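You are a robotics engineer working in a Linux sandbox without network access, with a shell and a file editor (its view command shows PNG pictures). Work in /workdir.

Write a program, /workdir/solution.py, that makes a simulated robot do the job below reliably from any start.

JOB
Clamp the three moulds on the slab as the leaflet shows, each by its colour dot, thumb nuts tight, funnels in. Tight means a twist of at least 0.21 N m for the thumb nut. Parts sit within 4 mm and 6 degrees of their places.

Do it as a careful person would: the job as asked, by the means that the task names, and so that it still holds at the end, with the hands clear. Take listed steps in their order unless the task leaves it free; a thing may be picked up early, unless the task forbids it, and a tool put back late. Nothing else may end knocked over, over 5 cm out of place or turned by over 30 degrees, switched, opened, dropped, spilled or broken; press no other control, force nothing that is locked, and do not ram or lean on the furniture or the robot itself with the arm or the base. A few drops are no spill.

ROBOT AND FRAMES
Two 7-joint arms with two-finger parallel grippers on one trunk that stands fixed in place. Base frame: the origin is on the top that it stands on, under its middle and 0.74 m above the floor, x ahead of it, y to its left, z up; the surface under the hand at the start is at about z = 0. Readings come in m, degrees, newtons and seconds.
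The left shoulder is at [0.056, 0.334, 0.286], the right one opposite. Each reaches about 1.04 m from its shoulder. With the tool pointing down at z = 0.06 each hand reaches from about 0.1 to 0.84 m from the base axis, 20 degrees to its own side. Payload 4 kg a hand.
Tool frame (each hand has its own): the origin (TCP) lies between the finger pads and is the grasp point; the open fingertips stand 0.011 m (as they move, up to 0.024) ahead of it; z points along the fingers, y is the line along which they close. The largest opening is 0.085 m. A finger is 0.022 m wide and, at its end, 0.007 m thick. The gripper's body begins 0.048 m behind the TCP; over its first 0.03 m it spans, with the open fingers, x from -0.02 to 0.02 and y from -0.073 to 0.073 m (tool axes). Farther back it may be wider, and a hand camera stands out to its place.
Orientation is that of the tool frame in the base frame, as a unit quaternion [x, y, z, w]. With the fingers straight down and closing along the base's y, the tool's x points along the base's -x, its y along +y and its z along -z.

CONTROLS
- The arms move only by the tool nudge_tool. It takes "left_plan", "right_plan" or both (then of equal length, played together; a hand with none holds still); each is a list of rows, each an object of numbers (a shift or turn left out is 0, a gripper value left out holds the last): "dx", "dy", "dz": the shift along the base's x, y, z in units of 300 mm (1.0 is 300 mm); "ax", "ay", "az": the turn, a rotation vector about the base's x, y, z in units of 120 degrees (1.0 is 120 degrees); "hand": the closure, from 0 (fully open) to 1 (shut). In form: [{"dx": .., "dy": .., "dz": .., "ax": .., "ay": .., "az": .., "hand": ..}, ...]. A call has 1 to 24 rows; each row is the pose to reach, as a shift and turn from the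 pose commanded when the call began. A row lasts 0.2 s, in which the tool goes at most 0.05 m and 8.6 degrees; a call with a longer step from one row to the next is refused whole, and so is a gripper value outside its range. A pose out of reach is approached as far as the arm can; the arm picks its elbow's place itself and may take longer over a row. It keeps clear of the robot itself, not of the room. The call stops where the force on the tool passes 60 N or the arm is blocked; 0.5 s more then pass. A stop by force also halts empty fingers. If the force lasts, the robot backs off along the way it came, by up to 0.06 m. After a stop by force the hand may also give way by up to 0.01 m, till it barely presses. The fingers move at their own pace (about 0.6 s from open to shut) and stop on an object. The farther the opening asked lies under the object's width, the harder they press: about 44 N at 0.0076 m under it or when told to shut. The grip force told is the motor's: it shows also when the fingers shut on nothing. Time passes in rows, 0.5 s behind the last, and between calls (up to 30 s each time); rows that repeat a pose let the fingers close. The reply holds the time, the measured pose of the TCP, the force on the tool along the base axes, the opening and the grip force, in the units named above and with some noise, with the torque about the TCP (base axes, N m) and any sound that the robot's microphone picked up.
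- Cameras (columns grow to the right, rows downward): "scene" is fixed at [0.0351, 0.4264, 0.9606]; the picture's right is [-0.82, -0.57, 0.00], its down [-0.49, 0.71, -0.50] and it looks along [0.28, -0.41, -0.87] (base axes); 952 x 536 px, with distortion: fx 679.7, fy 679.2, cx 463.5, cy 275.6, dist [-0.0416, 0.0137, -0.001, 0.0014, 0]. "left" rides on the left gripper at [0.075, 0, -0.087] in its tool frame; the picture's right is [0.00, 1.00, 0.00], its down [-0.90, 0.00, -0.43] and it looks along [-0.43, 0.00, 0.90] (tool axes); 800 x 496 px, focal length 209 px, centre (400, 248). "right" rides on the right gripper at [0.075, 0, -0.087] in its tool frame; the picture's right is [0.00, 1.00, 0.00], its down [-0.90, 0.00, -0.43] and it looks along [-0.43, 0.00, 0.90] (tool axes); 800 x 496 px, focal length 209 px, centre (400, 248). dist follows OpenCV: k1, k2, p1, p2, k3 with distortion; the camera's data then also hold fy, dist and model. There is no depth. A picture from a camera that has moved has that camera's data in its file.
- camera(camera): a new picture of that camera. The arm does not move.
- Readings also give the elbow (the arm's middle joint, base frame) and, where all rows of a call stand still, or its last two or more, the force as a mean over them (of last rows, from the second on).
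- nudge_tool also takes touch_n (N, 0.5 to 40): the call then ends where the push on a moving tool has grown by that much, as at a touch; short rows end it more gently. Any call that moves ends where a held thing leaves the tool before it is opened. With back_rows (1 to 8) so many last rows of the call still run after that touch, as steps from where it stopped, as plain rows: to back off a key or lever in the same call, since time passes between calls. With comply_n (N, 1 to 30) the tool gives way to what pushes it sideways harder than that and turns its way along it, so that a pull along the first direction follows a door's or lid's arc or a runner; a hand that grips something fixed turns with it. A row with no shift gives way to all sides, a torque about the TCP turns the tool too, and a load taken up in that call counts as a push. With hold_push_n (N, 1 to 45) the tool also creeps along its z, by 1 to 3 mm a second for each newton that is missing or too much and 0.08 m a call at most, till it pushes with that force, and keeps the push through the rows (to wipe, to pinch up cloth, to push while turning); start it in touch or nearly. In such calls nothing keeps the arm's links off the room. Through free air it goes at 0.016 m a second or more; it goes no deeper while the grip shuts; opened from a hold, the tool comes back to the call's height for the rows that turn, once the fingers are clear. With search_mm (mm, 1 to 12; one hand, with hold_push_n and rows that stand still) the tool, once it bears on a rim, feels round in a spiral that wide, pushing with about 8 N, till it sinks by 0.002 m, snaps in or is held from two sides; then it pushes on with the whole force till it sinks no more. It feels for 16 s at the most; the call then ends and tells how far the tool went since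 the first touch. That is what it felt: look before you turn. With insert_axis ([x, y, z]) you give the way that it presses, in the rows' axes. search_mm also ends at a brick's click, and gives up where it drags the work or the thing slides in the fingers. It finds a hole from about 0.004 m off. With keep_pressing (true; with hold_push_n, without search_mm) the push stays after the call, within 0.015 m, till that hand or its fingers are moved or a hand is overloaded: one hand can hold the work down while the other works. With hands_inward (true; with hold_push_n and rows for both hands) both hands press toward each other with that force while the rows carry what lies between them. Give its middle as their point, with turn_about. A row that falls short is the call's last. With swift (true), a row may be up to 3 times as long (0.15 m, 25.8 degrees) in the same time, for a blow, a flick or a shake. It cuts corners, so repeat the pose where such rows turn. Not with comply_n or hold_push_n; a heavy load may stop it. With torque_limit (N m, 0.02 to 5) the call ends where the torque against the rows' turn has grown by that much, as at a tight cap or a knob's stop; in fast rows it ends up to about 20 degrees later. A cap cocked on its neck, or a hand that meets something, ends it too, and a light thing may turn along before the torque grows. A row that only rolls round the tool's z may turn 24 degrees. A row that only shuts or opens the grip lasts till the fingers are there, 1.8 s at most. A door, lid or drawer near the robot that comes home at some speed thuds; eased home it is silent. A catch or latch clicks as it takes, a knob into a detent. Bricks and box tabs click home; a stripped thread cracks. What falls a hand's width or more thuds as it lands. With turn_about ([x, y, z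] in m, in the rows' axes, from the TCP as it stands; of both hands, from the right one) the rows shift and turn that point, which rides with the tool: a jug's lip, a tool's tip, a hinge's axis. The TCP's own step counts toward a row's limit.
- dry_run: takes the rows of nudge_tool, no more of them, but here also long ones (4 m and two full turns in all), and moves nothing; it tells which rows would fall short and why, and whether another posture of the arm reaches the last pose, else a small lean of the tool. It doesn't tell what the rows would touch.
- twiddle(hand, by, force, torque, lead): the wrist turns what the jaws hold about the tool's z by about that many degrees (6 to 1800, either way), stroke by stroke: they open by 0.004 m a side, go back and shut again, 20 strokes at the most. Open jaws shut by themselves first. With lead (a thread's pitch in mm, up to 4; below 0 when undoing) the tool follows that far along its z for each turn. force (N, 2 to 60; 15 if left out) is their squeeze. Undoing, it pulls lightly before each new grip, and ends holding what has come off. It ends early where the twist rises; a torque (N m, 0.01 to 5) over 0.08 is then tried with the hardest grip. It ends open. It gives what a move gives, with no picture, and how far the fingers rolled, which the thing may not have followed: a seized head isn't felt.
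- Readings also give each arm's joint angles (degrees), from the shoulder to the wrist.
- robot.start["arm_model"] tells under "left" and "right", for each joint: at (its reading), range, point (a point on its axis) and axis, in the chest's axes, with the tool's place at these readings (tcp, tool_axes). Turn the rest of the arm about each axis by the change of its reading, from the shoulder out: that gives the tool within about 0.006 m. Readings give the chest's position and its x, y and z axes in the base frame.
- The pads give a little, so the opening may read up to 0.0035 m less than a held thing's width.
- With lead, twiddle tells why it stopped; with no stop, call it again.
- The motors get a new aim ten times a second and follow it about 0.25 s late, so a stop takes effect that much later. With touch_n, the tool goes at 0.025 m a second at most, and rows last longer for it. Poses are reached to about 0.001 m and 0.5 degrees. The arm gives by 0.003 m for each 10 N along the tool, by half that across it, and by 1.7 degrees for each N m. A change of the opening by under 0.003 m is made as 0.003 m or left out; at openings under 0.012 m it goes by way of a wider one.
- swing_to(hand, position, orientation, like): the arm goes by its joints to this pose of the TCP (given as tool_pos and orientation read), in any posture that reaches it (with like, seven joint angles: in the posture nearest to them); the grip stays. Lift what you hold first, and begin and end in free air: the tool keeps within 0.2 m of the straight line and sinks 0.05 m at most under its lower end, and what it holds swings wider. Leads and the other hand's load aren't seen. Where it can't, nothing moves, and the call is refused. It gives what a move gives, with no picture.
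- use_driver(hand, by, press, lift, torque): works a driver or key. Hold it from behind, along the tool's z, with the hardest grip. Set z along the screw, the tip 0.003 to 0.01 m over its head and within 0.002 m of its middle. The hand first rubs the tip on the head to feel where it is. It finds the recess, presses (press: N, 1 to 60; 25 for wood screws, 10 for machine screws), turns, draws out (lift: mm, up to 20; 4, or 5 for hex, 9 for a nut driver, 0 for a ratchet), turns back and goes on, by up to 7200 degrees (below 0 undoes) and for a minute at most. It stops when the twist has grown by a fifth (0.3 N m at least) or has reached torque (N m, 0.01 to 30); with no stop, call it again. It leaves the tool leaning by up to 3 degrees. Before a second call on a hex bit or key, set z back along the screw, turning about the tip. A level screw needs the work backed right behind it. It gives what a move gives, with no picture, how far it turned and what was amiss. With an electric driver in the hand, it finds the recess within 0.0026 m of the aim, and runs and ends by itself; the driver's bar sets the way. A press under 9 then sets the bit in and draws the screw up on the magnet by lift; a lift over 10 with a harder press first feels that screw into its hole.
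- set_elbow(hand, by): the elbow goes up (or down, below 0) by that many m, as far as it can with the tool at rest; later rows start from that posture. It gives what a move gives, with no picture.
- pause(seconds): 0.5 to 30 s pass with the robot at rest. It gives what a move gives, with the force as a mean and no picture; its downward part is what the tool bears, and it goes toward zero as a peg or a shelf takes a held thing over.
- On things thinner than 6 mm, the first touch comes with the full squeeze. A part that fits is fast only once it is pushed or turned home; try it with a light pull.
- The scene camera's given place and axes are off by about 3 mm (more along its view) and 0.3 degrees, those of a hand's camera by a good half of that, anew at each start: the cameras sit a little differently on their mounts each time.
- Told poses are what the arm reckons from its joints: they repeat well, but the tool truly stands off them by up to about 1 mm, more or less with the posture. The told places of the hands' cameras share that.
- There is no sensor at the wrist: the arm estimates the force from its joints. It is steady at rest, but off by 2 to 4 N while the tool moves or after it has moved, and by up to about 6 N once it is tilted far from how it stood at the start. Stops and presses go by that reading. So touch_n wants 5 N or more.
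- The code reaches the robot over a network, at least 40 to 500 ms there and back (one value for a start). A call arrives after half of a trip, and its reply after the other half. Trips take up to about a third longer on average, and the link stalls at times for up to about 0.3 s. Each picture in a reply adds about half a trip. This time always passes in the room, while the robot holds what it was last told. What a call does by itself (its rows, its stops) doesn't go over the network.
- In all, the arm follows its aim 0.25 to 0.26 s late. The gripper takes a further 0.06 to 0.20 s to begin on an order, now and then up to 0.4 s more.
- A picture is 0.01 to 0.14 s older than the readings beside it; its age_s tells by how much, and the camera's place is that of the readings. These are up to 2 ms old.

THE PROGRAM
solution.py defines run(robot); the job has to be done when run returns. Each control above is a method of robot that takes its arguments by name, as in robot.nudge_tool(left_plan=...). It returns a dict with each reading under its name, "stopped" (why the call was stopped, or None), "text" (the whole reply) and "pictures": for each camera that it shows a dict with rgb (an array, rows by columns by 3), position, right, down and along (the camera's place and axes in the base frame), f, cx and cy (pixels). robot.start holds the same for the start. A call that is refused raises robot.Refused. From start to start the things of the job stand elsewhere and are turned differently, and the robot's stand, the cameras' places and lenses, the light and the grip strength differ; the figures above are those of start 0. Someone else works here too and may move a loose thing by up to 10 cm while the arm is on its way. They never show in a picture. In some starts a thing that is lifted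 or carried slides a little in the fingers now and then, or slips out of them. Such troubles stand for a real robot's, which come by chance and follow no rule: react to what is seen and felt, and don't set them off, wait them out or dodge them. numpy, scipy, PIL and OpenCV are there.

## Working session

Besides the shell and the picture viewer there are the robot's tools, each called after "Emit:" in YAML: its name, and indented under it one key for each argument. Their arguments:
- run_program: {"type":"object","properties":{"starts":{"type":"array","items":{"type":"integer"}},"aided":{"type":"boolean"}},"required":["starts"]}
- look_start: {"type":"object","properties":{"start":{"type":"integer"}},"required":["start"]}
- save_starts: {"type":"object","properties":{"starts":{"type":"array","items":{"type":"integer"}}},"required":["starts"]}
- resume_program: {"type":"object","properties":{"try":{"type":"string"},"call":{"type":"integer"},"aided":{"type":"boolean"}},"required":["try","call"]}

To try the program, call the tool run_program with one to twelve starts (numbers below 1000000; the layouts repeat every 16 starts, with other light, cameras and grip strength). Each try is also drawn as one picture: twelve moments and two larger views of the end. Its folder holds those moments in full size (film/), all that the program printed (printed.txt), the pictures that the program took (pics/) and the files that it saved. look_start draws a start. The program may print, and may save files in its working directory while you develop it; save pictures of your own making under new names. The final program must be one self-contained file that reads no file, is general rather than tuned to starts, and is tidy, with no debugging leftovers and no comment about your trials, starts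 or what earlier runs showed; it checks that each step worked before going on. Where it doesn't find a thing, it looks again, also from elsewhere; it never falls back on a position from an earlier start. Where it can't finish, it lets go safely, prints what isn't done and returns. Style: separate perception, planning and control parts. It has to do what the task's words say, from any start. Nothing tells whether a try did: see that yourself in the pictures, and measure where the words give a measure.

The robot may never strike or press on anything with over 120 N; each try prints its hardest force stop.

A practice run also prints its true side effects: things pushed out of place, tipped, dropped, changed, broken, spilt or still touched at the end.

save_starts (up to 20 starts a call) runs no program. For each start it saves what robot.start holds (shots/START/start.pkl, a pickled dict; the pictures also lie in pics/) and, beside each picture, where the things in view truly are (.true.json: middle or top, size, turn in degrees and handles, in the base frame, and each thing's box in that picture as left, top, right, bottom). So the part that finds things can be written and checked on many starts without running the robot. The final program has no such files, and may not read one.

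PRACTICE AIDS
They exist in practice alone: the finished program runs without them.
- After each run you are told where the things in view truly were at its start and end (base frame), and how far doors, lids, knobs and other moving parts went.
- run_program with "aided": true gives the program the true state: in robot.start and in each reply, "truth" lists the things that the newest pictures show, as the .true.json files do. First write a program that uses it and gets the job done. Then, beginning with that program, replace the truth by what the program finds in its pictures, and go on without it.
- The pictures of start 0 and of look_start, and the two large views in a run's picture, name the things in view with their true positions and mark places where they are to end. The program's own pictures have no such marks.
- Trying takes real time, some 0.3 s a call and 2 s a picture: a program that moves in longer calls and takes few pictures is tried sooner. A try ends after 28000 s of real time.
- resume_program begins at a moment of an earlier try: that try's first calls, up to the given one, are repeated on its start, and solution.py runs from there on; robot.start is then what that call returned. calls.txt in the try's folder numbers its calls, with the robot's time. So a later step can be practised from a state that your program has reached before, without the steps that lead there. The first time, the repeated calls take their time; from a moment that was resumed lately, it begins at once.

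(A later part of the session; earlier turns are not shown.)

```bash
cd /workdir; ls; ls runs | tail; wc -l src/*.py dev/*.py; cat runs/009_start172/log.txt | head -120
```

```text
__pycache__
build.sh
dev
pics
runs
shots
solution.py
src
start0
008_start168
008_start169
008_start170
008_start172
008_start173
008_start174
008_start175
009_start166
009_start172
009_start174
    12 src/00_header.py
   137 src/10_geometry.py
   262 src/20_parts.py
   183 src/30_perception.py
   305 src/35_detection.py
   145 src/38_bench.py
   224 src/40_planning.py
   174 src/45_transfers.py
   125 src/50_control.py
   253 src/60_skills.py
    43 src/70_job.py
    26 dev/basic.py
    74 dev/collect.py
     3 dev/data.py
    27 dev/hooks.py
    41 dev/kin0.py
    32 dev/lib.py
    69 dev/measure.py
    19 dev/rect.py
   122 dev/shapes_dev.py
     7 dev/truth.py
  2283 total
  33 #18 === transfer frame right 0.5 True
  60 #25 mount right d[0.2 2.4 -1.9] r[0.0 -0.2 -0.1] d[219.1 5.3 -0.0] r[0.0 -0.0 -42.5]
  67 #28   pic o001
  67 #28 pick frame True d[0.5 1.3 0.0] r[-0.0 -0.0 -0.2]
  69 #30   pic o002
  69 #30 pick frame True d[0.8 1.4 0.0] r[-0.0 -0.0 -0.2]
  77 #37 at grasp d[-0.0 -0.2 -0.4] r[-0.0 -0.0 0.2]
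  79 #38 gripped 0.054 0.054 25.8 [0.1, -0.5, -0.2]
  81 #40 in hand d[-0.1 -0.2 0.0] r[0.0 -0.3 -0.2] agr 0.98 224 [0.07 0.06 0.11 0.23 0.11 0.04]
  84 #42 in hand d[-0.1 -0.2 -0.1] r[0.2 -0.3 -0.1] agr 0.97 224 [0.08 0.06 0.11 0.22 0.1  0.04]
  84 #42 slab fit 1.00 17 d[-0.0 0.0 0.1] r[-0.0 -0.0 -0.0] [0.23 0.3  0.4  0.08 0.08 0.2 ]
  84 #42 anchor slab d[219.1 5.3 -0.0] r[0.0 -0.0 -42.5]
  84 #42   pic o003
  84 #42 line up 1.68 d[-0.0 1.2 -19.9] r[0.5 0.1 -0.2]
  87 #46 in hand d[-0.1 -0.3 -0.0] r[0.3 -0.3 -0.1] agr 0.95 224 [0.09 0.06 0.11 0.23 0.11 0.04]
  87 #46 slab fit 1.00 94 d[0.8 -1.1 -0.5] r[-0.0 -0.0 -0.1] [0.37 0.34 0.21 0.08 0.07 0.05]
  87 #46 anchor slab d[220.0 4.3 -0.5] r[0.0 -0.0 -42.6]
  87 #46   pic o004
  87 #46 line up 1.17 d[0.6 -0.8 -0.7] r[-0.1 0.0 -0.2]
  88 #48 in hand d[-0.1 -0.3 0.0] r[0.3 -0.3 -0.1] agr 0.92 224 [0.08 0.06 0.11 0.23 0.11 0.04]
  88 #48 slab fit 0.99 95 d[0.7 0.0 -0.0] r[0.0 -0.0 0.1] [0.36 0.34 0.21 0.07 0.07 0.06]
  88 #48 anchor slab d[220.7 4.3 -0.5] r[0.0 -0.0 -42.5]
  88 #48   pic o005
  88 #48 line up 0.99 d[0.5 0.3 -0.1] r[0.5 -0.1 -0.1]
  90 #50 in hand d[-0.1 -0.3 -0.0] r[0.3 -0.4 -0.1] agr 0.92 224 [0.08 0.06 0.12 0.23 0.11 0.04]
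  90 #50 slab fit 0.99 93 d[-0.4 0.1 -0.1] r[0.0 -0.0 0.0] [0.35 0.33 0.2  0.08 0.07 0.05]
  90 #50 anchor slab d[220.2 4.4 -0.6] r[0.0 -0.0 -42.5]
  90 #50   pic o006
  90 #50 line up 1.53 d[-0.0 -0.6 -0.4] r[-0.1 0.0 0.4]
  94 #52 lower 0.0645 0.0 d[-0.8 0.6 65.2] r[0.2 0.1 0.2] [-1.1, 1.6, 1.0]
  95 #53   stopped nudge_tool stopped in row 5 (right hand): the force on the tool changed by as much as was asked; the commanded pose now lies on the row's line, as far along as the tool got
  95 #53 lower 0.002 0.051 d[-1.3 0.2 53.0] r[0.1 -0.0 0.1] [0.3, -0.2, 2.7]
  95 #54   pic o007
  97 #56 in hand d[-0.1 -0.3 0.1] r[0.3 -0.7 -0.1] agr 0.96 224 [0.07 0.05 0.1  0.21 0.1  0.04]
  97 #56 slab fit 0.99 97 d[0.3 -0.3 0.0] r[0.0 -0.0 -0.0] [0.37 0.35 0.21 0.08 0.07 0.05]
  97 #56 anchor slab d[220.5 4.0 -0.6] r[0.0 -0.0 -42.6]
  97 #56   pic o008
  97 #56 line up 0.82 d[0.2 0.6 -1.8] r[0.2 0.2 -0.1]
  98 #58 in hand d[-0.1 -0.3 0.1] r[0.3 -0.7 -0.1] agr 0.94 224 [0.07 0.05 0.1  0.21 0.1  0.04]
  98 #58 slab fit 0.99 94 d[-0.6 0.2 -0.0] r[0.0 0.0 -0.0] [0.34 0.31 0.21 0.08 0.07 0.05]
  98 #58 anchor slab d[220.0 4.2 -0.6] r[0.0 -0.0 -42.6]
  98 #58   pic o009
  98 #58 line up 0.72 d[0.1 -0.4 -0.2] r[0.2 0.2 -0.2]
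  99 #60 in hand d[-0.1 -0.3 0.1] r[0.3 -0.7 -0.1] agr 0.92 224 [0.07 0.05 0.1  0.21 0.1  0.04]
  99 #60 slab fit 1.00 93 d[0.2 -0.1 -0.1] r[-0.0 -0.0 -0.0] [0.35 0.32 0.21 0.08 0.07 0.05]
  99 #60 anchor slab d[220.1 4.1 -0.7] r[0.0 -0.0 -42.6]
  99 #60   pic o010
  99 #60 line up 0.74 d[-0.2 -0.1 0.3] r[-0.4 -0.3 -0.2]
 101 #62 in hand d[-0.1 -0.3 0.1] r[0.3 -0.7 -0.1] agr 0.95 224 [0.07 0.05 0.09 0.21 0.1  0.04]
 101 #62 slab fit 0.99 94 d[0.0 -0.1 0.0] r[0.0 0.0 -0.0] [0.34 0.32 0.21 0.08 0.07 0.05]
 101 #62 anchor slab d[220.2 4.0 -0.7] r[0.0 -0.0 -42.6]
 101 #62   pic o011
 101 #62 line up 1.32 d[0.0 -0.4 -0.3] r[0.2 0.2 0.4]
 104 #64   stopped nudge_tool stopped in row 8 (right hand): the force on the tool changed by as much as was asked; the commanded pose now lies on the row's line, as far along as the tool got
 104 #64 lower 0.0645 0.0058 d[0.4 -0.7 70.3] r[0.1 0.0 0.1] [-1.6, -1.1, 2.4]
 104 #65   pic o012
 105 #67 in hand d[-0.1 -0.3 0.1] r[0.4 -0.9 -0.0] agr 0.92 226 [0.07 0.06 0.1  0.22 0.1  0.04]
 105 #67 slab fit 0.99 94 d[0.0 0.2 0.2] r[0.0 0.0 0.0] [0.34 0.31 0.21 0.08 0.07 0.05]
 105 #67 anchor slab d[220.2 4.2 -0.5] r[0.0 -0.0 -42.6]
 105 #67   pic o013
 105 #67 line up 0.59 d[-0.3 0.5 -2.1] r[-0.1 -0.2 -0.1]
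 107 #69 in hand d[-0.1 -0.3 0.1] r[0.5 -1.0 -0.0] agr 0.90 226 [0.07 0.06 0.1  0.23 0.1  0.04]
 107 #69 slab fit 0.98 95 d[-0.1 -0.0 -0.2] r[0.0 0.0 -0.0] [0.34 0.32 0.21 0.08 0.07 0.05]
 107 #69 anchor slab d[220.1 4.2 -0.7] r[0.0 -0.0 -42.6]
 107 #69   pic o014
 107 #69 line up 0.78 d[0.6 0.0 0.0] r[0.1 -0.1 -0.1]
 108 #71 in hand d[-0.1 -0.3 0.1] r[0.5 -1.0 -0.0] agr 0.92 226 [0.07 0.06 0.1  0.22 0.1  0.04]
 108 #71 slab fit 0.98 93 d[0.1 0.1 0.0] r[-0.0 -0.0 0.0] [0.36 0.33 0.21 0.08 0.08 0.05]
 108 #71 anchor slab d[220.2 4.3 -0.7] r[0.0 -0.0 -42.6]
 108 #71   pic o015
 108 #71 line up 0.65 d[-0.4 0.2 0.4] r[0.1 0.4 -0.0]
 109 #73 in hand d[-0.1 -0.3 0.1] r[0.5 -1.0 -0.0] agr 0.93 226 [0.07 0.06 0.1  0.21 0.1  0.04]
 109 #73 slab fit 1.00 94 d[0.1 -0.2 0.1] r[0.0 -0.0 0.0] [0.36 0.34 0.21 0.08 0.07 0.05]
 109 #73 anchor slab d[220.3 4.1 -0.6] r[0.0 -0.0 -42.5]
 109 #73   pic o016
 109 #73 line up 0.57 d[-0.4 0.1 -0.6] r[-0.0 -0.2 -0.1]
 113 #75 lower 0.0645 0.0 d[-0.8 0.5 64.1] r[-0.2 0.0 -0.1] [-0.1, 0.3, -0.5]
 115 #76   stopped nudge_tool stopped in row 6 (right hand): the force on the tool changed by as much as was asked; the commanded pose now lies on the row's line, as far along as the tool got
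 115 #76 lower 0.002 0.0503 d[-0.5 0.5 52.3] r[-0.2 0.0 0.0] [0.5, -0.3, 1.5]
 115 #77   pic o017
 116 #78 TROUBLE the frame does not go in
```

```bash
cd /workdir; cat src/00_header.py src/10_geometry.py src/20_parts.py
```

```text
"""Clamp three moulds on the slab: frame, blocks, covers, bar, thumb nuts, funnels."""

import itertools
from dataclasses import dataclass, field
from functools import cached_property

import cv2
import numpy as np
from scipy import ndimage
from scipy.sparse.csgraph import shortest_path
from scipy.spatial.transform import Rotation

# ============================================================================
# Geometry: poses are 4 x 4 matrices, lengths are metres, angles are degrees
# ============================================================================

X, Y, Z = np.eye(3)


def pose(position=(0, 0, 0), rotation=np.eye(3)):
    matrix = np.eye(4)
    matrix[:3, :3], matrix[:3, 3] = rotation, position
    return matrix


def shift(x=0.0, y=0.0, z=0.0):
    return pose((x, y, z))


def turn(axis, degrees):
    return pose(rotation=Rotation.from_rotvec(np.radians(degrees) * unit(axis)).as_matrix())


def unit(vector):
    vector = np.asarray(vector, float)
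    return vector / np.maximum(np.linalg.norm(vector, axis=-1, keepdims=True), 1e-12)


def inverse(matrix):
    return pose(-matrix[:3, :3].T @ matrix[:3, 3], matrix[:3, :3].T)


def apply(matrix, points):
    return np.asarray(points, float) @ matrix[:3, :3].T + matrix[:3, 3]


def twist(step):
    """The pose for six numbers: a shift and a rotation vector in radians."""
    return pose(step[:3], Rotation.from_rotvec(step[3:]).as_matrix())


def difference(start, end):
    """The shift and the rotation vector (degrees) from one pose to another, in base axes."""
    rotation = Rotation.from_matrix(end[:3, :3] @ start[:3, :3].T)
    return end[:3, 3] - start[:3, 3], rotation.as_rotvec(degrees=True)


def between(start, end, share):
    offset, rotation = difference(start, end)
    turned = Rotation.from_rotvec(share * rotation, degrees=True).as_matrix()
    return pose(start[:3, 3] + share * offset, turned @ start[:3, :3])


def distance(first, second):
    return float(np.linalg.norm(first[:3, 3] - second[:3, 3]))


def angle(first, second):
    return float(np.degrees(np.arccos(np.clip(unit(first) @ unit(second), -1, 1))))


def yaw_of(matrix):
    return float(np.degrees(np.arctan2(matrix[1, 0], matrix[0, 0])))


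def tilt_of(matrix):
    return angle(matrix[:3, 2], Z)


def along(axis, position=(0, 0, 0)):
    """A pose whose z lies on the given axis, reached from upright by the shortest turn."""
    hinge = np.cross(Z, axis)
    return pose(position) @ turn(hinge if np.linalg.norm(hinge) > 1e-9 else X, angle(Z, axis))


DOWN = turn(Y, 180)


class Solid:
    """A box, or a cylinder along its z, used for hiding and for clearance."""

    def __init__(self, place, half, is_round=False):
        self.place, self.half, self.is_round = place, np.asarray(half, float), is_round

    @classmethod
    def box(cls, xs, ys, zs):
        spans = np.array([xs, ys, zs], float)
        return cls(pose(spans.mean(1)), np.abs(spans[:, 1] - spans[:, 0]) / 2)

    @classmethod
    def rod(cls, start, end, radius):
        start, end = np.array(start, float), np.array(end, float)
        half = (radius, radius, np.linalg.norm(end - start) / 2)
        return cls(along(end - start, (start + end) / 2), half, True)

    def moved(self, matrix):
        return Solid(matrix @ self.place, self.half, self.is_round)

    def local(self, points):
        return (points - self.place[:3, 3]) @ self.place[:3, :3]

    def gap(self, points):
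        """The signed distance of points from the surface."""
        local = np.abs(self.local(points))
        if self.is_round:
            over = np.stack([np.hypot(local[..., 0], local[..., 1]), local[..., 2]], -1) - self.half[1:]
        else:
            over = local - self.half
        return np.linalg.norm(np.maximum(over, 0), axis=-1) + np.minimum(over.max(-1), 0)

    def hides(self, eye, points, grow=0.0):
        """Whether the solid, grown by a margin, lies between the eye and each point."""
        start, half = self.local(eye), self.half + grow
        ray = self.local(points) - start
        ray[np.abs(ray) < 1e-9] = 1e-9
        first, second = (-half - start) / ray, (half - start) / ray
        enter, leave = np.minimum(first, second), np.maximum(first, second)
        if self.is_round:
            square = (ray[:, :2] ** 2).sum(1)
            middle = -(ray[:, :2] @ start[:2]) / square
            reach = middle ** 2 - (start[:2] @ start[:2] - half[0] ** 2) / square
            reach = np.sign(reach) * np.sqrt(np.abs(reach))
            enter[:, :2], leave[:, :2] = (middle - reach)[:, None], (middle + reach)[:, None]
        return np.maximum(enter.max(1), 0) < np.minimum(leave.min(1), 1)

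    def corners(self):
        if self.is_round:
            ring = circle(1.0, 12)[:, :2]
            points = [(x, y, z) for x, y in ring for z in (-1, 1)]
        else:
            points = list(itertools.product((-1, 1), repeat=3))
        return apply(self.place, np.array(points) * self.half)


def circle(radius, count):
    turns = np.linspace(0, 2 * np.pi, count, endpoint=False)
    return radius * np.stack([np.cos(turns), np.sin(turns), 0 * turns], 1)


# ============================================================================
# The parts and the robot's body
# ============================================================================

COLOURS = ("pink", "blue", "yellow")
SLAB_TOP, STUD_TOP, STUD_X = 0.0205, 0.090, 0.122
PITCH = 0.060  # between pockets, dots and funnel holes
STATIONS = (-PITCH, 0.0, PITCH)
DOT_Y = -0.041
RAIL, POST = 0.012, 0.046
BLOCK, PIN, COVER, BAR, HOLDER = 0.0237, 0.006, 0.022, 0.012, 0.027
BAR_TOP = SLAB_TOP + POST + BAR
NUT, SPOUT, FUNNEL = 0.017, 0.016, 0.044
LEAFLET_BOARD = shift(y=-0.096) @ turn(X, 60)


def span(length, middle=0.0):
    return middle - length / 2, middle + length / 2


class Shape:
    """A part's rigid form: its sharp edges, its turned profiles and the solids that fill it."""

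    def __init__(self, size):
        self.size = np.array(size)
        self.solids, self.profiles = [], []
        self.edges = np.zeros((0, 13))  # point, tangent, both faces' normals, drawn on a face

    def add_edge(self, points, tangents, first, second, on_face=False):
        columns = tuple(np.broadcast_arrays(points, tangents, first, second))
        flags = np.full((len(points), 1), float(on_face))
        self.edges = np.vstack([self.edges, np.hstack(columns + (flags,))])

    def add_line(self, start, end, first, second):
        length = np.linalg.norm(end - start)
        shares = np.linspace(0.002 / length, 1 - 0.002 / length, int(np.clip(length / 0.003, 2, 50)))
        self.add_edge(start + shares[:, None] * (end - start), unit(end - start), first, second)

    def add_box(self, xs, ys, zs, hollow=False, footless=False):
        """The edges of a block or, if hollow, of a pocket that goes right through."""
        spans = (xs, ys, zs)
        for axis, i, j in itertools.product(range(3), (0, 1), (0, 1)):
            if (hollow and axis == 2) or (footless and axis != 2 and j == 0):
                continue
            a, b = [other for other in range(3) if other != axis]
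            ends = np.zeros((2, 3))
            ends[:, axis], ends[:, a], ends[:, b] = spans[axis], spans[a][i], spans[b][j]
            first = np.eye(3)[a] * (2 * i - 1) * (-1 if hollow else 1)
            self.add_line(*ends, first, np.eye(3)[b] * (2 * j - 1))

    def add_block(self, xs, ys, zs, footless=False):
        self.add_box(xs, ys, zs, footless=footless)
        self.solids.append(Solid.box(xs, ys, zs))

    def add_hole(self, centre, radius, facing=Z):
        ring = circle(1.0, 16)
        self.add_edge(np.array(centre) + radius * ring, np.cross(Z, ring), facing, -ring, True)

    def outline(self, eye):
        """Rows of point, tangent, way out of the material and on-face flag, as seen from the eye."""
        point, tangent, first, second, on_face = np.split(self.edges, [3, 6, 9, 12], axis=1)
        view = unit(eye - point)
        facing_first, facing_second = (first * view).sum(1), (second * view).sum(1)
        shown = np.where(on_face[:, 0] > 0, facing_first > 0.2, facing_first * facing_second < 0)
        rows = [np.hstack([point, tangent, np.where(on_face > 0, second, first + second), on_face])[shown]]
        for profile, centre in self.profiles:
            rows += [flanks(low, high, centre, eye) for low, high in zip(profile, profile[1:])]
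        rows = np.vstack(rows)
        for solid in self.solids:
            rows = rows[~solid.hides(eye, rows[:, :3], -0.0003)]
        return rows


def flanks(low, high, centre, eye):
    """The two lines along which the eye grazes a cone, given by (radius, height) at both ends."""
    (outward, upward), offset = unit([high[1] - low[1], low[0] - high[0]]), eye - centre
    count = min(int(np.linalg.norm(high - low) / 0.002), 12)
    if outward < 0.1 or count < 2:
        return np.zeros((0, 10))
    cosine = (low[0] - upward * (offset[2] - low[1]) / outward) / max(np.hypot(*offset[:2]), 1e-6)
    if abs(cosine) > 0.98:
        return np.zeros((0, 10))
    rows = []
    for side in (-1, 1):
        bearing = np.arctan2(offset[1], offset[0]) + side * np.arccos(cosine)
        radial = np.array([np.cos(bearing), np.sin(bearing), 0])
        start, end = (centre + radius * radial + height * Z for radius, height in (low, high))
        rest = np.r_[unit(end - start), outward * radial + upward * Z, 0]
        rows += [np.r_[start + share * (end - start), rest] for share in np.linspace(0.1, 0.9, count)]
    return np.array(rows)


def slab_shape():
    shape = Shape((0.310, 0.110, SLAB_TOP))
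    shape.add_block(span(0.310), span(0.110), (0, SLAB_TOP))
    for x in STATIONS:
        shape.add_hole((x, DOT_Y, SLAB_TOP), 0.0079)
    for x in (-STUD_X, STUD_X):
        shape.solids.append(Solid.rod((x, 0, SLAB_TOP), (x, 0, STUD_TOP), 0.004))
    return shape


def frame_shape():
    shape = Shape((0.276, 0.054, POST))
    length, width = 0.0512, 0.0432  # of a pocket
    shape.add_box(span(0.276), span(0.0542), (0, RAIL))
    for x in STATIONS:
        shape.add_box(span(length, x), span(width), (0, RAIL), hollow=True)
    for side in (-1, 1):
        shape.add_block(span(0.0262, side * STUD_X), span(0.0321), (RAIL, POST), footless=True)
        shape.add_hole((side * STUD_X, 0, POST), 0.0044)
        shape.solids += [
            Solid.box(span(0.276), (side * width / 2, side * 0.027), (0, RAIL)),
            Solid.box(span(PITCH - length, side * PITCH / 2), span(0.054), (0, RAIL)),
            Solid.box((side * (PITCH + length / 2), side * 0.138), span(0.054), (0, RAIL))]
    return shape


def plank_shape(length, width, height, holes=(), radius=0.0):
    shape = Shape((length, width, height))
    shape.add_block(span(length), span(width), (0, height))
    for x in holes:
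        shape.add_hole((x, 0, height), radius)
    return shape


def block_shape():
    shape = plank_shape(0.0502, 0.0422, BLOCK)
    for side in (-1, 1):
        foot = np.array([side * 0.0185, side * 0.0145, BLOCK])
        shape.solids.append(Solid.rod(foot, foot + PIN * Z, 0.003))
    return shape


def nut_shape():
    shape = Shape((0.031, 0.0285, NUT))
    ring = circle(1.0, 48)
    ring *= 0.0148 + 0.0011 * np.cos(6 * np.arctan2(ring[:, 1:2], ring[:, :1]))
    tangents = unit(np.roll(ring, -1, 0) - np.roll(ring, 1, 0))
    for height, facing in ((0.0048, -Z), (NUT, Z)):
        shape.add_edge(ring + height * Z, tangents, facing, np.cross(tangents, Z))
    shape.add_hole((0, 0, NUT), 0.0042)
    shape.solids += [Solid.rod((0, 0, 0.0048), (0, 0, NUT), 0.0137), Solid.rod((0, 0, 0), (0, 0, 0.0048), 0.008)]
    return shape


def funnel_shape():
    shape = Shape((0.036, 0.036, FUNNEL))
    profile = np.array([(0.0042, 0), (0.0042, SPOUT), (0.009, SPOUT), (0.009, 0.018), (0.018, 0.032), (0.018, FUNNEL)])
    shape.profiles.append((profile, np.zeros(3)))
    for before, corner, after, count in (((0, 0), *profile[:2], 10), (*profile[1:4], 20),
                                         (*profile[3:6], 40), (*profile[4:6], (0, FUNNEL), 40)):
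        ring = circle(1.0, count)
        normals = [unit((b[1] - a[1]) * ring + (a[0] - b[0]) * Z) for a, b in ((before, corner), (corner, after))]
        shape.add_edge(corner[0] * ring + corner[1] * Z, np.cross(Z, ring), *normals)
    shape.solids += [Solid.rod((0, 0, low), (0, 0, high), radius) for low, high, radius in (
        (0, SPOUT, 0.0042), (SPOUT, 0.025, 0.009), (0.025, 0.032, 0.0135), (0.032, FUNNEL, 0.018))]
    return shape


def leaflet_shape():
    """A board that leans back on its stand; it faces the way of -y."""
    shape = Shape((0.420, 0.193, 0.265))
    corners = apply(LEAFLET_BOARD, [(-0.21, 0, 0), (0.21, 0, 0), (0.21, 0.305, 0), (-0.21, 0.305, 0)])
    for start, end in zip(corners, np.roll(corners, -1, 0)):
        shape.add_line(start, end, LEAFLET_BOARD[:3, 2], unit((start + end) / 2 - corners.mean(0)))
    shape.edges[:, -1] = 1
    shape.solids += [Solid.box(span(0.420), (0, 0.305), (-0.006, 0)).moved(LEAFLET_BOARD),
                     Solid.box(span(0.420), span(0.193), (0, 0.004)), Solid.box(span(0.36), (-0.01, 0.03), (0, 0.14))]
    return shape


SHAPES = {
    "slab": slab_shape(),
    "frame": frame_shape(),
    "block": block_shape(),
    "cover": plank_shape(0.0501, 0.0421, COVER, (0,), 0.007),
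    "bar": plank_shape(0.276, 0.0322, BAR, STATIONS + (-STUD_X, STUD_X), 0.0046),
    "holder": plank_shape(0.170, 0.0441, HOLDER, STATIONS, 0.0047),
    "nut": nut_shape(),
    "funnel": funnel_shape(),
    "leaflet": leaflet_shape(),
}


@dataclass(eq=False)
class Thing:
    """A part on the bench; the origin of its pose is the middle of its foot."""

    kind: str
    pose: np.ndarray
    colour: str = ""
    fitted: bool = False  # it is in its place in the assembly

    @property
    def shape(self):
        return SHAPES[self.kind]

    @property
    def name(self):
        return f"{self.colour} {self.kind}".strip()

    @property
    def material(self):
        return self.colour or {"frame": "wood", "holder": "wood", "bar": "brown"}.get(self.kind, "grey")

    @property
    def middle(self):
        return apply(self.pose, self.shape.size[2] / 2 * Z)

    def solids(self):
        return [solid.moved(self.pose) for solid in self.shape.solids]


TRUNK = [Solid.rod((0, 0, 0), (0, 0, 0.055), 0.052), Solid.rod((0, 0, 0), (0, 0, 0.08), 0.04),
         Solid.box((-0.11, 0.08), span(0.065), (0.075, 0.115)), Solid.rod((0, 0, 0.1), (-0.16, 0, 0.72), 0.02),
         Solid.box((-0.19, -0.06), span(0.28), (0.72, 0.92))]
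CAMERA_MOUNT = shift(0.075, 0, -0.087) @ turn(Y, -25.5) @ turn(Z, 90)
FULL_OPENING = 0.0853
FINGER_WIDTH = 0.022


def finger_reach(opening):
    """How far the fingertips stand ahead of the tool's origin; they swing on 57 mm links."""
    return -0.0325 + np.sqrt(0.0572 ** 2 - (opening / 2 - 0.005) ** 2)


def hand_balls(opening):
    """Rows of centre and radius, in the tool frame, that cover the gripper and its camera."""
    tip, half = finger_reach(opening), opening / 2
    balls = [(0, y, -0.069, 0.022) for y in (-0.018, 0, 0.018)]
    balls += [(0, 0, z, 0.04) for z in (-0.12, -0.15, -0.19, -0.23, -0.27)]
    balls += [(0.079, 0, -0.098, 0.022), (0.05, 0, -0.113, 0.01), (-0.042, 0, -0.1, 0.024)]
    balls += [(0.058, y, -0.152, 0.024) for y in (-0.028, 0, 0.028)]
    for side in (-1, 1):
        for back, thickness in ((0.001, 0.007), (0.008, 0.010), (0.016, 0.011), (0.026, 0.011), (0.036, 0.011)):
            balls += [(x, side * (half + y), tip - back, 0.001)
                      for x in (-0.01, -0.0033, 0.0033, 0.01) for y in (0.001, thickness - 0.001)]
        knuckle = np.array([half + 0.009, tip - 0.049])
        for share in (0, 0.33, 0.67, 1):
            y, z = (1 - share) * knuckle + share * np.array([0.015, -0.075])
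            balls += [(x, side * y, z, 0.011) for x in (-0.009, 0.009)]
            y, z = (1 - share) * (knuckle + [0.012, -0.003]) + share * np.array([0.064, -0.08])
            balls.append((0, side * y, z, 0.013))
    return np.array(balls)


def hand_solids(opening):
    """The parts of the gripper that stand in its camera's view, in the tool frame."""
    tip, half = finger_reach(opening), opening / 2
    solids = [Solid.box(span(0.062), span(0.08), (-0.2, -0.065)), Solid.box(span(0.026), span(0.05), (-0.07, -0.048))]
    for side in (-1, 1):
        solids += [Solid.box(span(FINGER_WIDTH), (side * half, side * (half + 0.008)), (tip - 0.04, tip)),
                   Solid.box(span(0.016), (side * half, side * (half + 0.013)), (tip - 0.045, tip - 0.015))]
        knuckle = np.array([0, side * (half + 0.009), tip - 0.047])
        for start, end, width in ((knuckle, (0, side * 0.012, -0.08), 0.041),
                                  (knuckle + [0, side * 0.012, -0.002], (0, side * 0.066, -0.085), 0.03)):
            link = Solid.rod(start, end, 0.01)
            solids.append(Solid(link.place, (width / 2, 0.01, link.half[2] + 0.007)))
    return solids
```

```bash
cd /workdir; cat src/50_control.py src/60_skills.py src/70_job.py; cat dev/hooks.py
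```

```text
# ============================================================================
# Control: the arms' moves, grips and pictures
# ============================================================================

class Trouble(Exception):
    """A step did not go as planned."""


class Link:
    """Passes calls to the robot and keeps its latest readings."""

    def __init__(self, robot):
        self.robot, self.readings = robot, robot.start

    def call(self, control, **arguments):
        try:
            reply = getattr(self.robot, control)(**arguments)
        except self.robot.Refused as refusal:
            raise Trouble(f"{control} was refused: {refusal}") from refusal
        if "left_tool_pos" in reply:
            self.readings = reply
        return reply


class Arm:
    """One arm with its gripper and its camera."""

    def __init__(self, link, side):
        self.link, self.side = link, side
        start = link.robot.start
        self.chain = Chain(start["arm_model"][side], np.array(start["chest position"]))
        self.other = self.mount_error = None
        self.bias = np.zeros(3)  # of the tool's reading against the camera's told place

    def reading(self, name):
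        return self.link.readings[f"{self.side}_{name}"]

    @property
    def pose(self):
        return pose(self.reading("tool_pos") + self.bias, Rotation.from_quat(self.reading("orientation")).as_matrix())

    @property
    def joints(self):
        return np.radians(self.reading("joint angles"))

    @property
    def opening(self):
        return float(self.reading("finger_gap"))

    @staticmethod
    def row(offset=(0, 0, 0), rotation=(0, 0, 0), closure=None):
        values = np.r_[np.array(offset) / 0.3, np.array(rotation) / 120]
        row = dict(zip(("dx", "dy", "dz", "ax", "ay", "az"), map(float, values)))
        return row if closure is None else {**row, "hand": float(closure)}

    def play(self, rows, **options):
        return self.link.call("nudge_tool", **{f"{self.side}_plan": rows}, **options)

    def nudge(self, offset=(0, 0, 0), rotation=(0, 0, 0), step=0.035, **options):
        """Shift and turn the tool; returns why it stopped early, or None."""
        offset, rotation = np.array(offset, float), np.array(rotation, float)
        count = int(max(np.linalg.norm(offset) / step, np.linalg.norm(rotation) / 7)) + 1
        calls = (count - 1) // 24 + 1
        shares = np.arange(1, -(-count // calls) + 1) / -(-count // calls) / calls
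        for _ in range(calls):
            reply = self.play([self.row(share * offset, share * rotation) for share in shares], **options)
            if reply["stopped"]:
                return reply["stopped"]
        return None

    def move(self, target, step=0.035):
        """Go straight to a pose through free air."""
        stopped = self.nudge(*difference(self.pose, target), step)
        offset, rotation = difference(self.pose, target)
        if stopped or np.linalg.norm(offset) > 0.005 or np.linalg.norm(rotation) > 2:
            raise Trouble(f"the {self.side} hand did not get there ({stopped or 'out of reach'})")

    def reaches(self, *targets):
        """Whether the robot itself expects straight moves through these poses to succeed."""
        rows = [self.row(*difference(self.pose, target)) for target in targets]
        return "fall short" not in self.link.call("dry_run", **{f"{self.side}_plan": rows})["text"]

    def swing(self, joints):
        """Go by the joints to a posture, in stages short enough to keep near the straight line."""
        start, end = self.joints, joints
        way = self.chain.forward(np.linspace(start, end, 21))[2][:, :3, 3]
        bow = np.linalg.norm(way - np.linspace(way[0], way[-1], 21), axis=1).max()
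        if bow > 0.12 or way[:, 2].min() < min(way[0, 2], way[-1, 2]) - 0.025:
            self.swing((start + end) / 2)
            self.swing(end)
            return
        target = self.chain.tool_at(end)
        reply = self.link.call("swing_to", hand=self.side, position=target[:3, 3].tolist(), like=np.degrees(end).tolist(),
                               orientation=Rotation.from_matrix(target[:3, :3]).as_quat().tolist())
        if reply["stopped"] or distance(self.pose, target) > 0.01:
            raise Trouble(f"the {self.side} arm did not finish its swing ({reply['stopped']})")

    def align(self, target, tolerance=0.0003):
        """Take out the small error that a move leaves."""
        for _ in range(3):
            offset, rotation = difference(self.pose, target)
            if np.linalg.norm(offset) < tolerance and np.linalg.norm(rotation) < 0.25:
                return
            self.nudge(offset, rotation)

    def lower(self, height, step, force=8):
        """Go straight down to a height, or until the hand meets something; returns by how much it fell short."""
        stopped = self.nudge((0, 0, height - self.pose[2, 3]), step=step, touch_n=force)
        return max(self.pose[2, 3] - height, 1e-6) if stopped else 0.0

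    def set_opening(self, opening):
        self.play([self.row(closure=np.clip(1 - opening / FULL_OPENING, 0, 1))] * 2)

    def look(self):
        """A view from the hand's camera."""
        picture = self.link.call("camera", camera=self.side)["pictures"][self.side]
        axes = np.column_stack([picture[name] for name in ("right", "down", "along")])
        place = pose(picture["position"], Rotation.from_matrix(axes).as_matrix())
        tool = place @ inverse(CAMERA_MOUNT)
        self.bias = tool[:3, 3] - self.reading("tool_pos")
        blockers = [solid.moved(tool) for solid in hand_solids(self.opening)] + self.chain.blockers(self.joints)[:-1]
        blockers += self.other.chain.blockers(self.other.joints) + [Solid(s.place, s.half + 0.004, s.is_round) for s in TRUNK]
        return View(picture, place if self.mount_error is None else place @ self.mount_error, tool, blockers)


# ============================================================================
# Control: looking round, taking parts and seating them
# ============================================================================

SURVEY_HEIGHT = 0.33
SURVEY_SPOTS = ((0.28, 0.12), (0.56, 0.13), (0.53, 0.48), (0.27, 0.6))  # for the left hand; it parks at the last


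class Fitter:
    """The skills of the job, carried out with whichever arm suits."""

    def __init__(self, robot):
        link = Link(robot)
        self.arms = {side: Arm(link, side) for side in ("left", "right")}
        self.arms["left"].other, self.arms["right"].other = self.arms["right"], self.arms["left"]
        self.bench, self.parks = Bench(), {}
        self.held = self.in_hand = None

    # Getting about

    def space(self, arm):
        things = [thing for thing in self.bench.things if thing is not self.held]
        return Space(arm.chain, things, self.bench.clutter, arm.other.chain, arm.other.joints)

    def travel(self, arm, joints):
        """Bring the arm, with what it holds, to a posture: straight if that ends near it, else by swings."""
        space, target, balls = self.space(arm), arm.chain.tool_at(joints), hand_balls(arm.opening)
        if self.held:
            balls = np.vstack([balls, load_balls(self.held.kind, self.in_hand)])
        end, room = space.glide(arm.joints[None], arm.pose, target, balls)
        needed = min(0.02, space.room(np.array([arm.joints, joints]), balls).min() - 0.002)
        if room[0] > max(needed, 0) and np.abs(end[0] - joints).max() < 0.15:
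            arm.move(target)
            return
        route = space.route(arm.joints, joints, balls)
        if route is None:
            raise Trouble(f"the {arm.side} arm has no free way")
        for stop in route:
            arm.swing(stop)

    def visit(self, arm, *targets):
        """Go to the handiest of some poses of the tool; returns whether one could be reached."""
        space, options = self.space(arm), []
        for target in targets:
            joints, costs = space.stances(target, 0.0, hand_balls(arm.opening))
            options += zip(costs + np.abs(joints - arm.joints).max(1, initial=0) / 3, joints)
        if options:
            self.travel(arm, min(options, key=lambda option: option[0])[1])
        return bool(options)

    def park(self, arm):
        if np.abs(arm.joints - self.parks[arm.side]).max() > 0.2:
            self.travel(arm, self.parks[arm.side])

    def take_arm(self, side):
        """The arm, with its camera calibrated and the other arm out of its way."""
        arm = self.arms[side]
        self.park(arm.other)
        if arm.mount_error is None:
            self.calibrate(arm)
        return arm

    # Looking round

    def survey(self):
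        """Views of the whole table from both hands, which end parked."""
        views = []
        for arm in self.arms.values():
            arm.move(shift(z=max(SURVEY_HEIGHT - arm.pose[2, 3], 0)) @ arm.pose)
        for arm in sorted(self.arms.values(), key=lambda arm: abs(arm.pose[1, 3])):
            sign = 1 if arm.side == "left" else -1
            for x, y in SURVEY_SPOTS:
                if self.visit(arm, shift(x, sign * y, SURVEY_HEIGHT) @ turn(Z, sign * 90) @ DOWN):
                    views.append(arm.look())
            self.parks[arm.side] = arm.joints
        return views

    def take_stock(self):
        views = self.survey()
        self.bench.find_missing(views)
        self.bench.map_clutter(views)
        if self.bench.missing():
            raise Trouble(f"missing {self.bench.missing()}")

    def calibrate(self, arm):
        """Find how the hand's camera sits by looking at the slab with the hand turned three ways."""
        slab, space, balls = self.bench.one("slab"), self.space(arm), hand_balls(arm.opening)
        plans = []
        for height, reach in itertools.product((0.14, 0.2, 0.27), (0, 0.08, -0.08, 0.16)):
            outward = unit((slab.middle - arm.chain.shoulder) * [1, 1, 0])
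            for place in turns_of(pose(slab.pose[:3, 3] + reach * outward + height * Z) @ turn(Z, yaw_of(slab.pose)), 8):
                joints, costs = space.stances(place @ DOWN, 0.0, balls)
                for sense in (1, -1) if len(joints) else ():
                    end, room = space.glide(joints, place @ DOWN, place @ turn(Z, sense * 170) @ DOWN, balls)
                    plans += [(cost + np.abs(start - arm.joints).max() / 3, start, sense)
                              for start, cost, free in zip(joints, costs, room) if free > 0.02]
            if plans:
                break
        else:
            arm.mount_error = np.eye(4)
            return
        _, start, sense = min(plans, key=lambda plan: plan[0])
        self.travel(arm, start)
        views = [arm.look()]
        for _ in range(2):
            arm.move(pose(arm.pose[:3, 3]) @ turn(Z, sense * 85) @ pose(rotation=arm.pose[:3, :3]))
            views.append(arm.look())
        result = estimate_mount(views, slab, self.bench.near(slab.middle, 0.3, slab))
        arm.mount_error = result[0] if result else np.eye(4)
        LOG("mount", arm.side, result and P6(result[0]), result and P6(result[1]))
        if result:
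            self.bench.move_slab(result[1])

    # Taking a part

    def pick(self, arm, thing, transfer):
        stance, grasp = transfer.pick, transfer.grasp
        arm.set_opening(stance.opening)
        self.travel(arm, stance.joints)
        for height in (0.04, 0.04):
            view = arm.look()
            shown = self.bench.review(view, thing)
            DRAW(view, self.bench.things, "pick")
            goal = thing.pose @ grasp.tool
            offset, rotation = difference(stance.tool, goal)
            LOG("pick", thing.name, shown, D(offset, rotation))
            if not shown or np.linalg.norm(offset) > 0.012 or np.linalg.norm(rotation) > 12:
                raise Trouble(f"the {thing.name} is not where it was")
            arm.move(shift(z=height) @ goal)
        arm.align(shift(z=height) @ goal)
        if arm.lower(goal[2, 3] + 0.003, 0.004) or arm.lower(goal[2, 3], 0.0015):
            arm.nudge((0, 0, 0.04))
            raise Trouble(f"the fingers met something at the {thing.name}")
        arm.align(goal, 0.0005)
        LOG("at grasp", D(*difference(arm.pose, goal)))
        arm.set_opening(0.0)
        LOG("gripped", arm.opening, grasp.width, arm.reading("gripper_force"), arm.reading("contact_force"))
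        self.held, self.in_hand = thing, inverse(grasp.tool)
        self.check_hold(arm, grasp)
        arm.move(shift(z=stance.rise) @ goal, 0.02)
        self.check_hold(arm, grasp, arm.look())

    def check_hold(self, arm, grasp, view=None):
        """Make sure that the part is in the fingers and, given a view, measure how it sits there."""
        if abs(arm.opening - grasp.width + 0.001) > 0.004:
            raise Trouble(f"the {self.held.name} is not in the fingers")
        if view:
            self.held.pose = view.tool @ self.in_hand
            solids = self.bench.near(view.tool[:3, 3], 0.1, self.held)
            fit = fit_outline([view], self.held, solids, spread_of(2, 0.7, 2, 0.5, 3, 0.5), view.tool @ shift(z=0.015))
            self.in_hand = inverse(view.tool) @ fit.pose
            self.held.pose = fit.pose
            LOG("in hand", P6(shift(z=-0.015) @ self.in_hand @ grasp.tool @ shift(z=0.015)), "agr %.2f" % fit.agreement, fit.points, (fit.errors * [1e3, 1e3, 1e3, 57, 57, 57]).round(2))

    # Seating a part

    def aim(self, arm, transfer):
        """The pose of the tool that puts the part in its seat, from a fresh view of both."""
        view, thing, seat = arm.look(), self.held, transfer.seat
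        self.check_hold(arm, transfer.grasp, view)
        if seat.anchor:
            self.bench.track(view, seat.anchor)
            LOG("anchor", seat.anchor.name, P6(seat.anchor.pose))
        DRAW(view, self.bench.things, "aim")
        target = seat.pose(transfer.place)
        if thing.kind in ("nut", "funnel") and tilt_of(target) < 30:
            upright = inverse(along(thing.pose[:3, 2])) @ pose(rotation=thing.pose[:3, :3])
            wanted = inverse(along(-transfer.put.tool[:3, 2]))
            target = pose(target[:3, 3], upright[:3, :3])
        return target @ inverse(self.in_hand)

    def line_up(self, arm, transfer, height):
        for _ in range(4):
            goal = self.aim(arm, transfer)
            above = shift(z=height) @ goal
            ends = apply(self.in_hand, np.array([X, -X]) * self.held.shape.size[0] / 2)
            error = np.linalg.norm((apply(above, ends) - apply(arm.pose, ends))[:, :2], axis=1).max()
            LOG("line up %.2f" % (error * 1e3), D(*difference(arm.pose, above)))
            if error < 0.0003 and abs(arm.pose[2, 3] - above[2, 3]) < 0.002:
                break
            if error > 0.004:
                arm.move(shift(z=max(arm.pose[2, 3] - above[2, 3], 0)) @ above)
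            if arm.pose[2, 3] - above[2, 3] > 0.003:
                arm.move(above, 0.015)
                arm.align(above)
            else:
                arm.nudge(*difference(arm.pose, above))
        return goal

    def slide_in(self, arm, goal, depth):
        """Lower the part into its seat, slowly at the mouth and at the bottom; returns how far it stays above it."""
        bottom = goal[2, 3]
        for height, step in ((depth - 0.005, 0.001), (0.002, 0.004), (-0.003, 0.001)):
            if bottom + height < arm.pose[2, 3]:
                short = arm.lower(bottom + height, step)
                LOG("lower", round(height, 4), round(short, 4), D(*difference(goal, arm.pose)), arm.reading("contact_force"))
                if short:
                    break
        return arm.pose[2, 3] - bottom

    def put(self, arm, transfer):
        thing, seat = self.held, transfer.seat
        self.travel(arm, transfer.put.joints)
        for _ in range(3):
            goal = self.line_up(arm, transfer, seat.depth + 0.004)
            if self.slide_in(arm, goal, seat.depth) < 0.002:
                break
            DRAW(arm.look(), self.bench.things, "stuck")
            arm.nudge((0, 0, goal[2, 3] + seat.depth + 0.006 - arm.pose[2, 3]), step=0.008)
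        else:
            raise Trouble(f"the {thing.name} does not go in")
        thing.pose = seat.pose(transfer.place)
        self.let_go(arm, transfer)

    def let_go(self, arm, transfer):
        arm.set_opening(transfer.put.opening)
        self.held = None
        arm.nudge((0, 0, transfer.put.rise), step=0.02)

    def screw_on(self, arm, transfer):
        thing, seat = self.held, transfer.seat
        self.travel(arm, transfer.put.joints)
        goal = self.line_up(arm, transfer, seat.depth + 0.004)
        short = arm.lower(goal[2, 3] + 0.003, 0.001)
        LOG("nut touch", short, D(*difference(goal, arm.pose)), arm.reading("contact_force"))
        DRAW(arm.look(), self.bench.things, "nut")
        for _ in range(4):
            reply = arm.link.call("twiddle", hand=arm.side, by=1800, force=15, torque=0.32, lead=1.25)
            LOG("twiddle", reply["text"][:330], D(*difference(goal, arm.pose)))
            DRAW(arm.look(), self.bench.things, "nut")
            if reply["stopped"]:
                break
        thing.pose = seat.pose(transfer.place)
        self.let_go(arm, transfer)

    def move_part(self, thing, seat):
        for _ in range(3):
            chains = {side: arm.chain for side, arm in self.arms.items()}
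            planner = Planner(self.bench, chains, self.parks, {side: arm.joints for side, arm in self.arms.items()}, thing)
            transfer = planner.direct(seat) or planner.relay(seat)
            if transfer is None:
                raise Trouble(f"no way to move the {thing.name}")
            LOG("=== transfer", thing.name, transfer.side, round(transfer.cost, 1), transfer.seat is seat)
            arm = self.take_arm(transfer.side)
            self.pick(arm, thing, transfer)
            if thing.kind == "nut" and transfer.seat is seat:
                self.screw_on(arm, transfer)
            else:
                self.put(arm, transfer)
            if transfer.seat is seat:
                return


# ============================================================================
# The job
# ============================================================================

def run(robot):
    fitter = Fitter(robot)
    bench = fitter.bench
    fitter.take_stock()
    slab, bar, holder = bench.one("slab"), bench.one("bar"), bench.one("holder")

    def fit(kind, colour, seat):
        for _ in range(3):
            thing = next(thing for thing in bench.all(kind, colour) if not thing.fitted)
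            try:
                fitter.move_part(thing, seat)
                thing.fitted = True
                return
            except Trouble as trouble:
                LOG("TROUBLE", trouble)
                if fitter.held:
                    raise

    try:
        fit("frame", "", Seat(slab, turns_of(shift(z=SLAB_TOP), 2), STUD_TOP - SLAB_TOP))
        frame = bench.one("frame")
        for colour, x in zip(bench.dots, STATIONS):
            x = np.sign(frame.pose[:3, 0] @ slab.pose[:3, 0]) * x
            fit("block", colour, Seat(frame, turns_of(shift(x), 2), RAIL))
        for colour in bench.dots:
            fit("cover", colour, Seat(bench.one("block", colour), turns_of(shift(z=BLOCK), 2), PIN))
        for funnel in bench.all("funnel"):
            if bar.solids()[0].gap(apply(funnel.pose, funnel.shape.edges[:, :3]) * [1, 1, 0] + 0.005 * Z).min() < 0.004:
                free = [x for x in STATIONS if all(np.linalg.norm((other.middle - apply(holder.pose, (x, 0, 0)))[:2]) > 0.04
                                                   for other in bench.all("funnel") if other is not funnel)]
                fitter.move_part(funnel, Seat(holder, [p for x in free for p in turns_of(shift(x, 0, HOLDER - SPOUT), 12)], SPOUT))
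        fit("bar", "", Seat(slab, turns_of(shift(z=SLAB_TOP + POST), 2), STUD_TOP - SLAB_TOP - POST))
        for x in (-STUD_X, STUD_X):
            fit("nut", "", Seat(slab, turns_of(shift(x, 0, BAR_TOP), 12), STUD_TOP - BAR_TOP))
        bar = bench.one("bar")
        for x in STATIONS:
            fit("funnel", "", Seat(bar, turns_of(shift(x, 0, BAR - SPOUT), 12), SPOUT))
    except Trouble as trouble:
        print("not done:", trouble)

import pickle as _pickle
_log=open('log.txt','w'); _state={'clock':0,'n':0,'calls':0}
def LOG(*a): print('%4.0f #%d'%(_state['clock'],_state['calls']),*a,file=_log,flush=True)
def D(o,r): return 'd[%s] r[%s]'%(' '.join('%.1f'%v for v in np.array(o)*1e3),' '.join('%.1f'%v for v in r))
def P6(T): return D(*difference(np.eye(4),T))
def DRAW(view,things,tag):
    _state['n']+=1; k=2
    im=cv2.resize((255*(view.image/255).clip(0,1)**0.75).astype(np.uint8)[:,:,::-1],None,fx=k,fy=k,interpolation=cv2.INTER_CUBIC)
    for t in things:
        rows=t.shape.outline(apply(inverse(t.pose),view.eye)); P=apply(t.pose,rows[:,:3])
        ok=view.shows(P,solids_of(things,t))
        for u in view.project(P[ok]): cv2.circle(im,tuple(np.round(((u+.5)*k-.5)*4).astype(int).tolist()),4,(0,0,255),-1,shift=2)
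    cv2.imwrite('o%03d_%s.jpg'%(_state['n'],tag),im[:800,250:1350])
    _pickle.dump(dict(image=view.rgb,place=view.place,tool=view.tool,blockers=[(s.place,s.half,s.is_round) for s in view.blockers],things=[(t.kind,t.pose,t.colour,t.fitted) for t in things],call=_state['calls']),open('o%03d.pkl'%_state['n'],'wb'))
    LOG('  pic o%03d'%_state['n'])
_vinit=View.__init__
def _vi(self,picture,*a): _vinit(self,picture,*a); self.rgb=cv2.imencode('.png',picture['rgb'])[1]
View.__init__=_vi
_call=Link.call
def _c(self,control,**a):
    r=_call(self,control,**a); _state['clock']=self.readings['clock']; _state['calls']+=1
    if r.get('stopped'): LOG('  stopped',control,r['stopped'])
    for w in ('leant','heard','sound','out of reach'):
        if w in r['text'] and control!='dry_run': i=r['text'].index(w); LOG('  TEXT',r['text'][max(0,i-60):i+100].replace('\n',' '))
    return r
Link.call=_c
```

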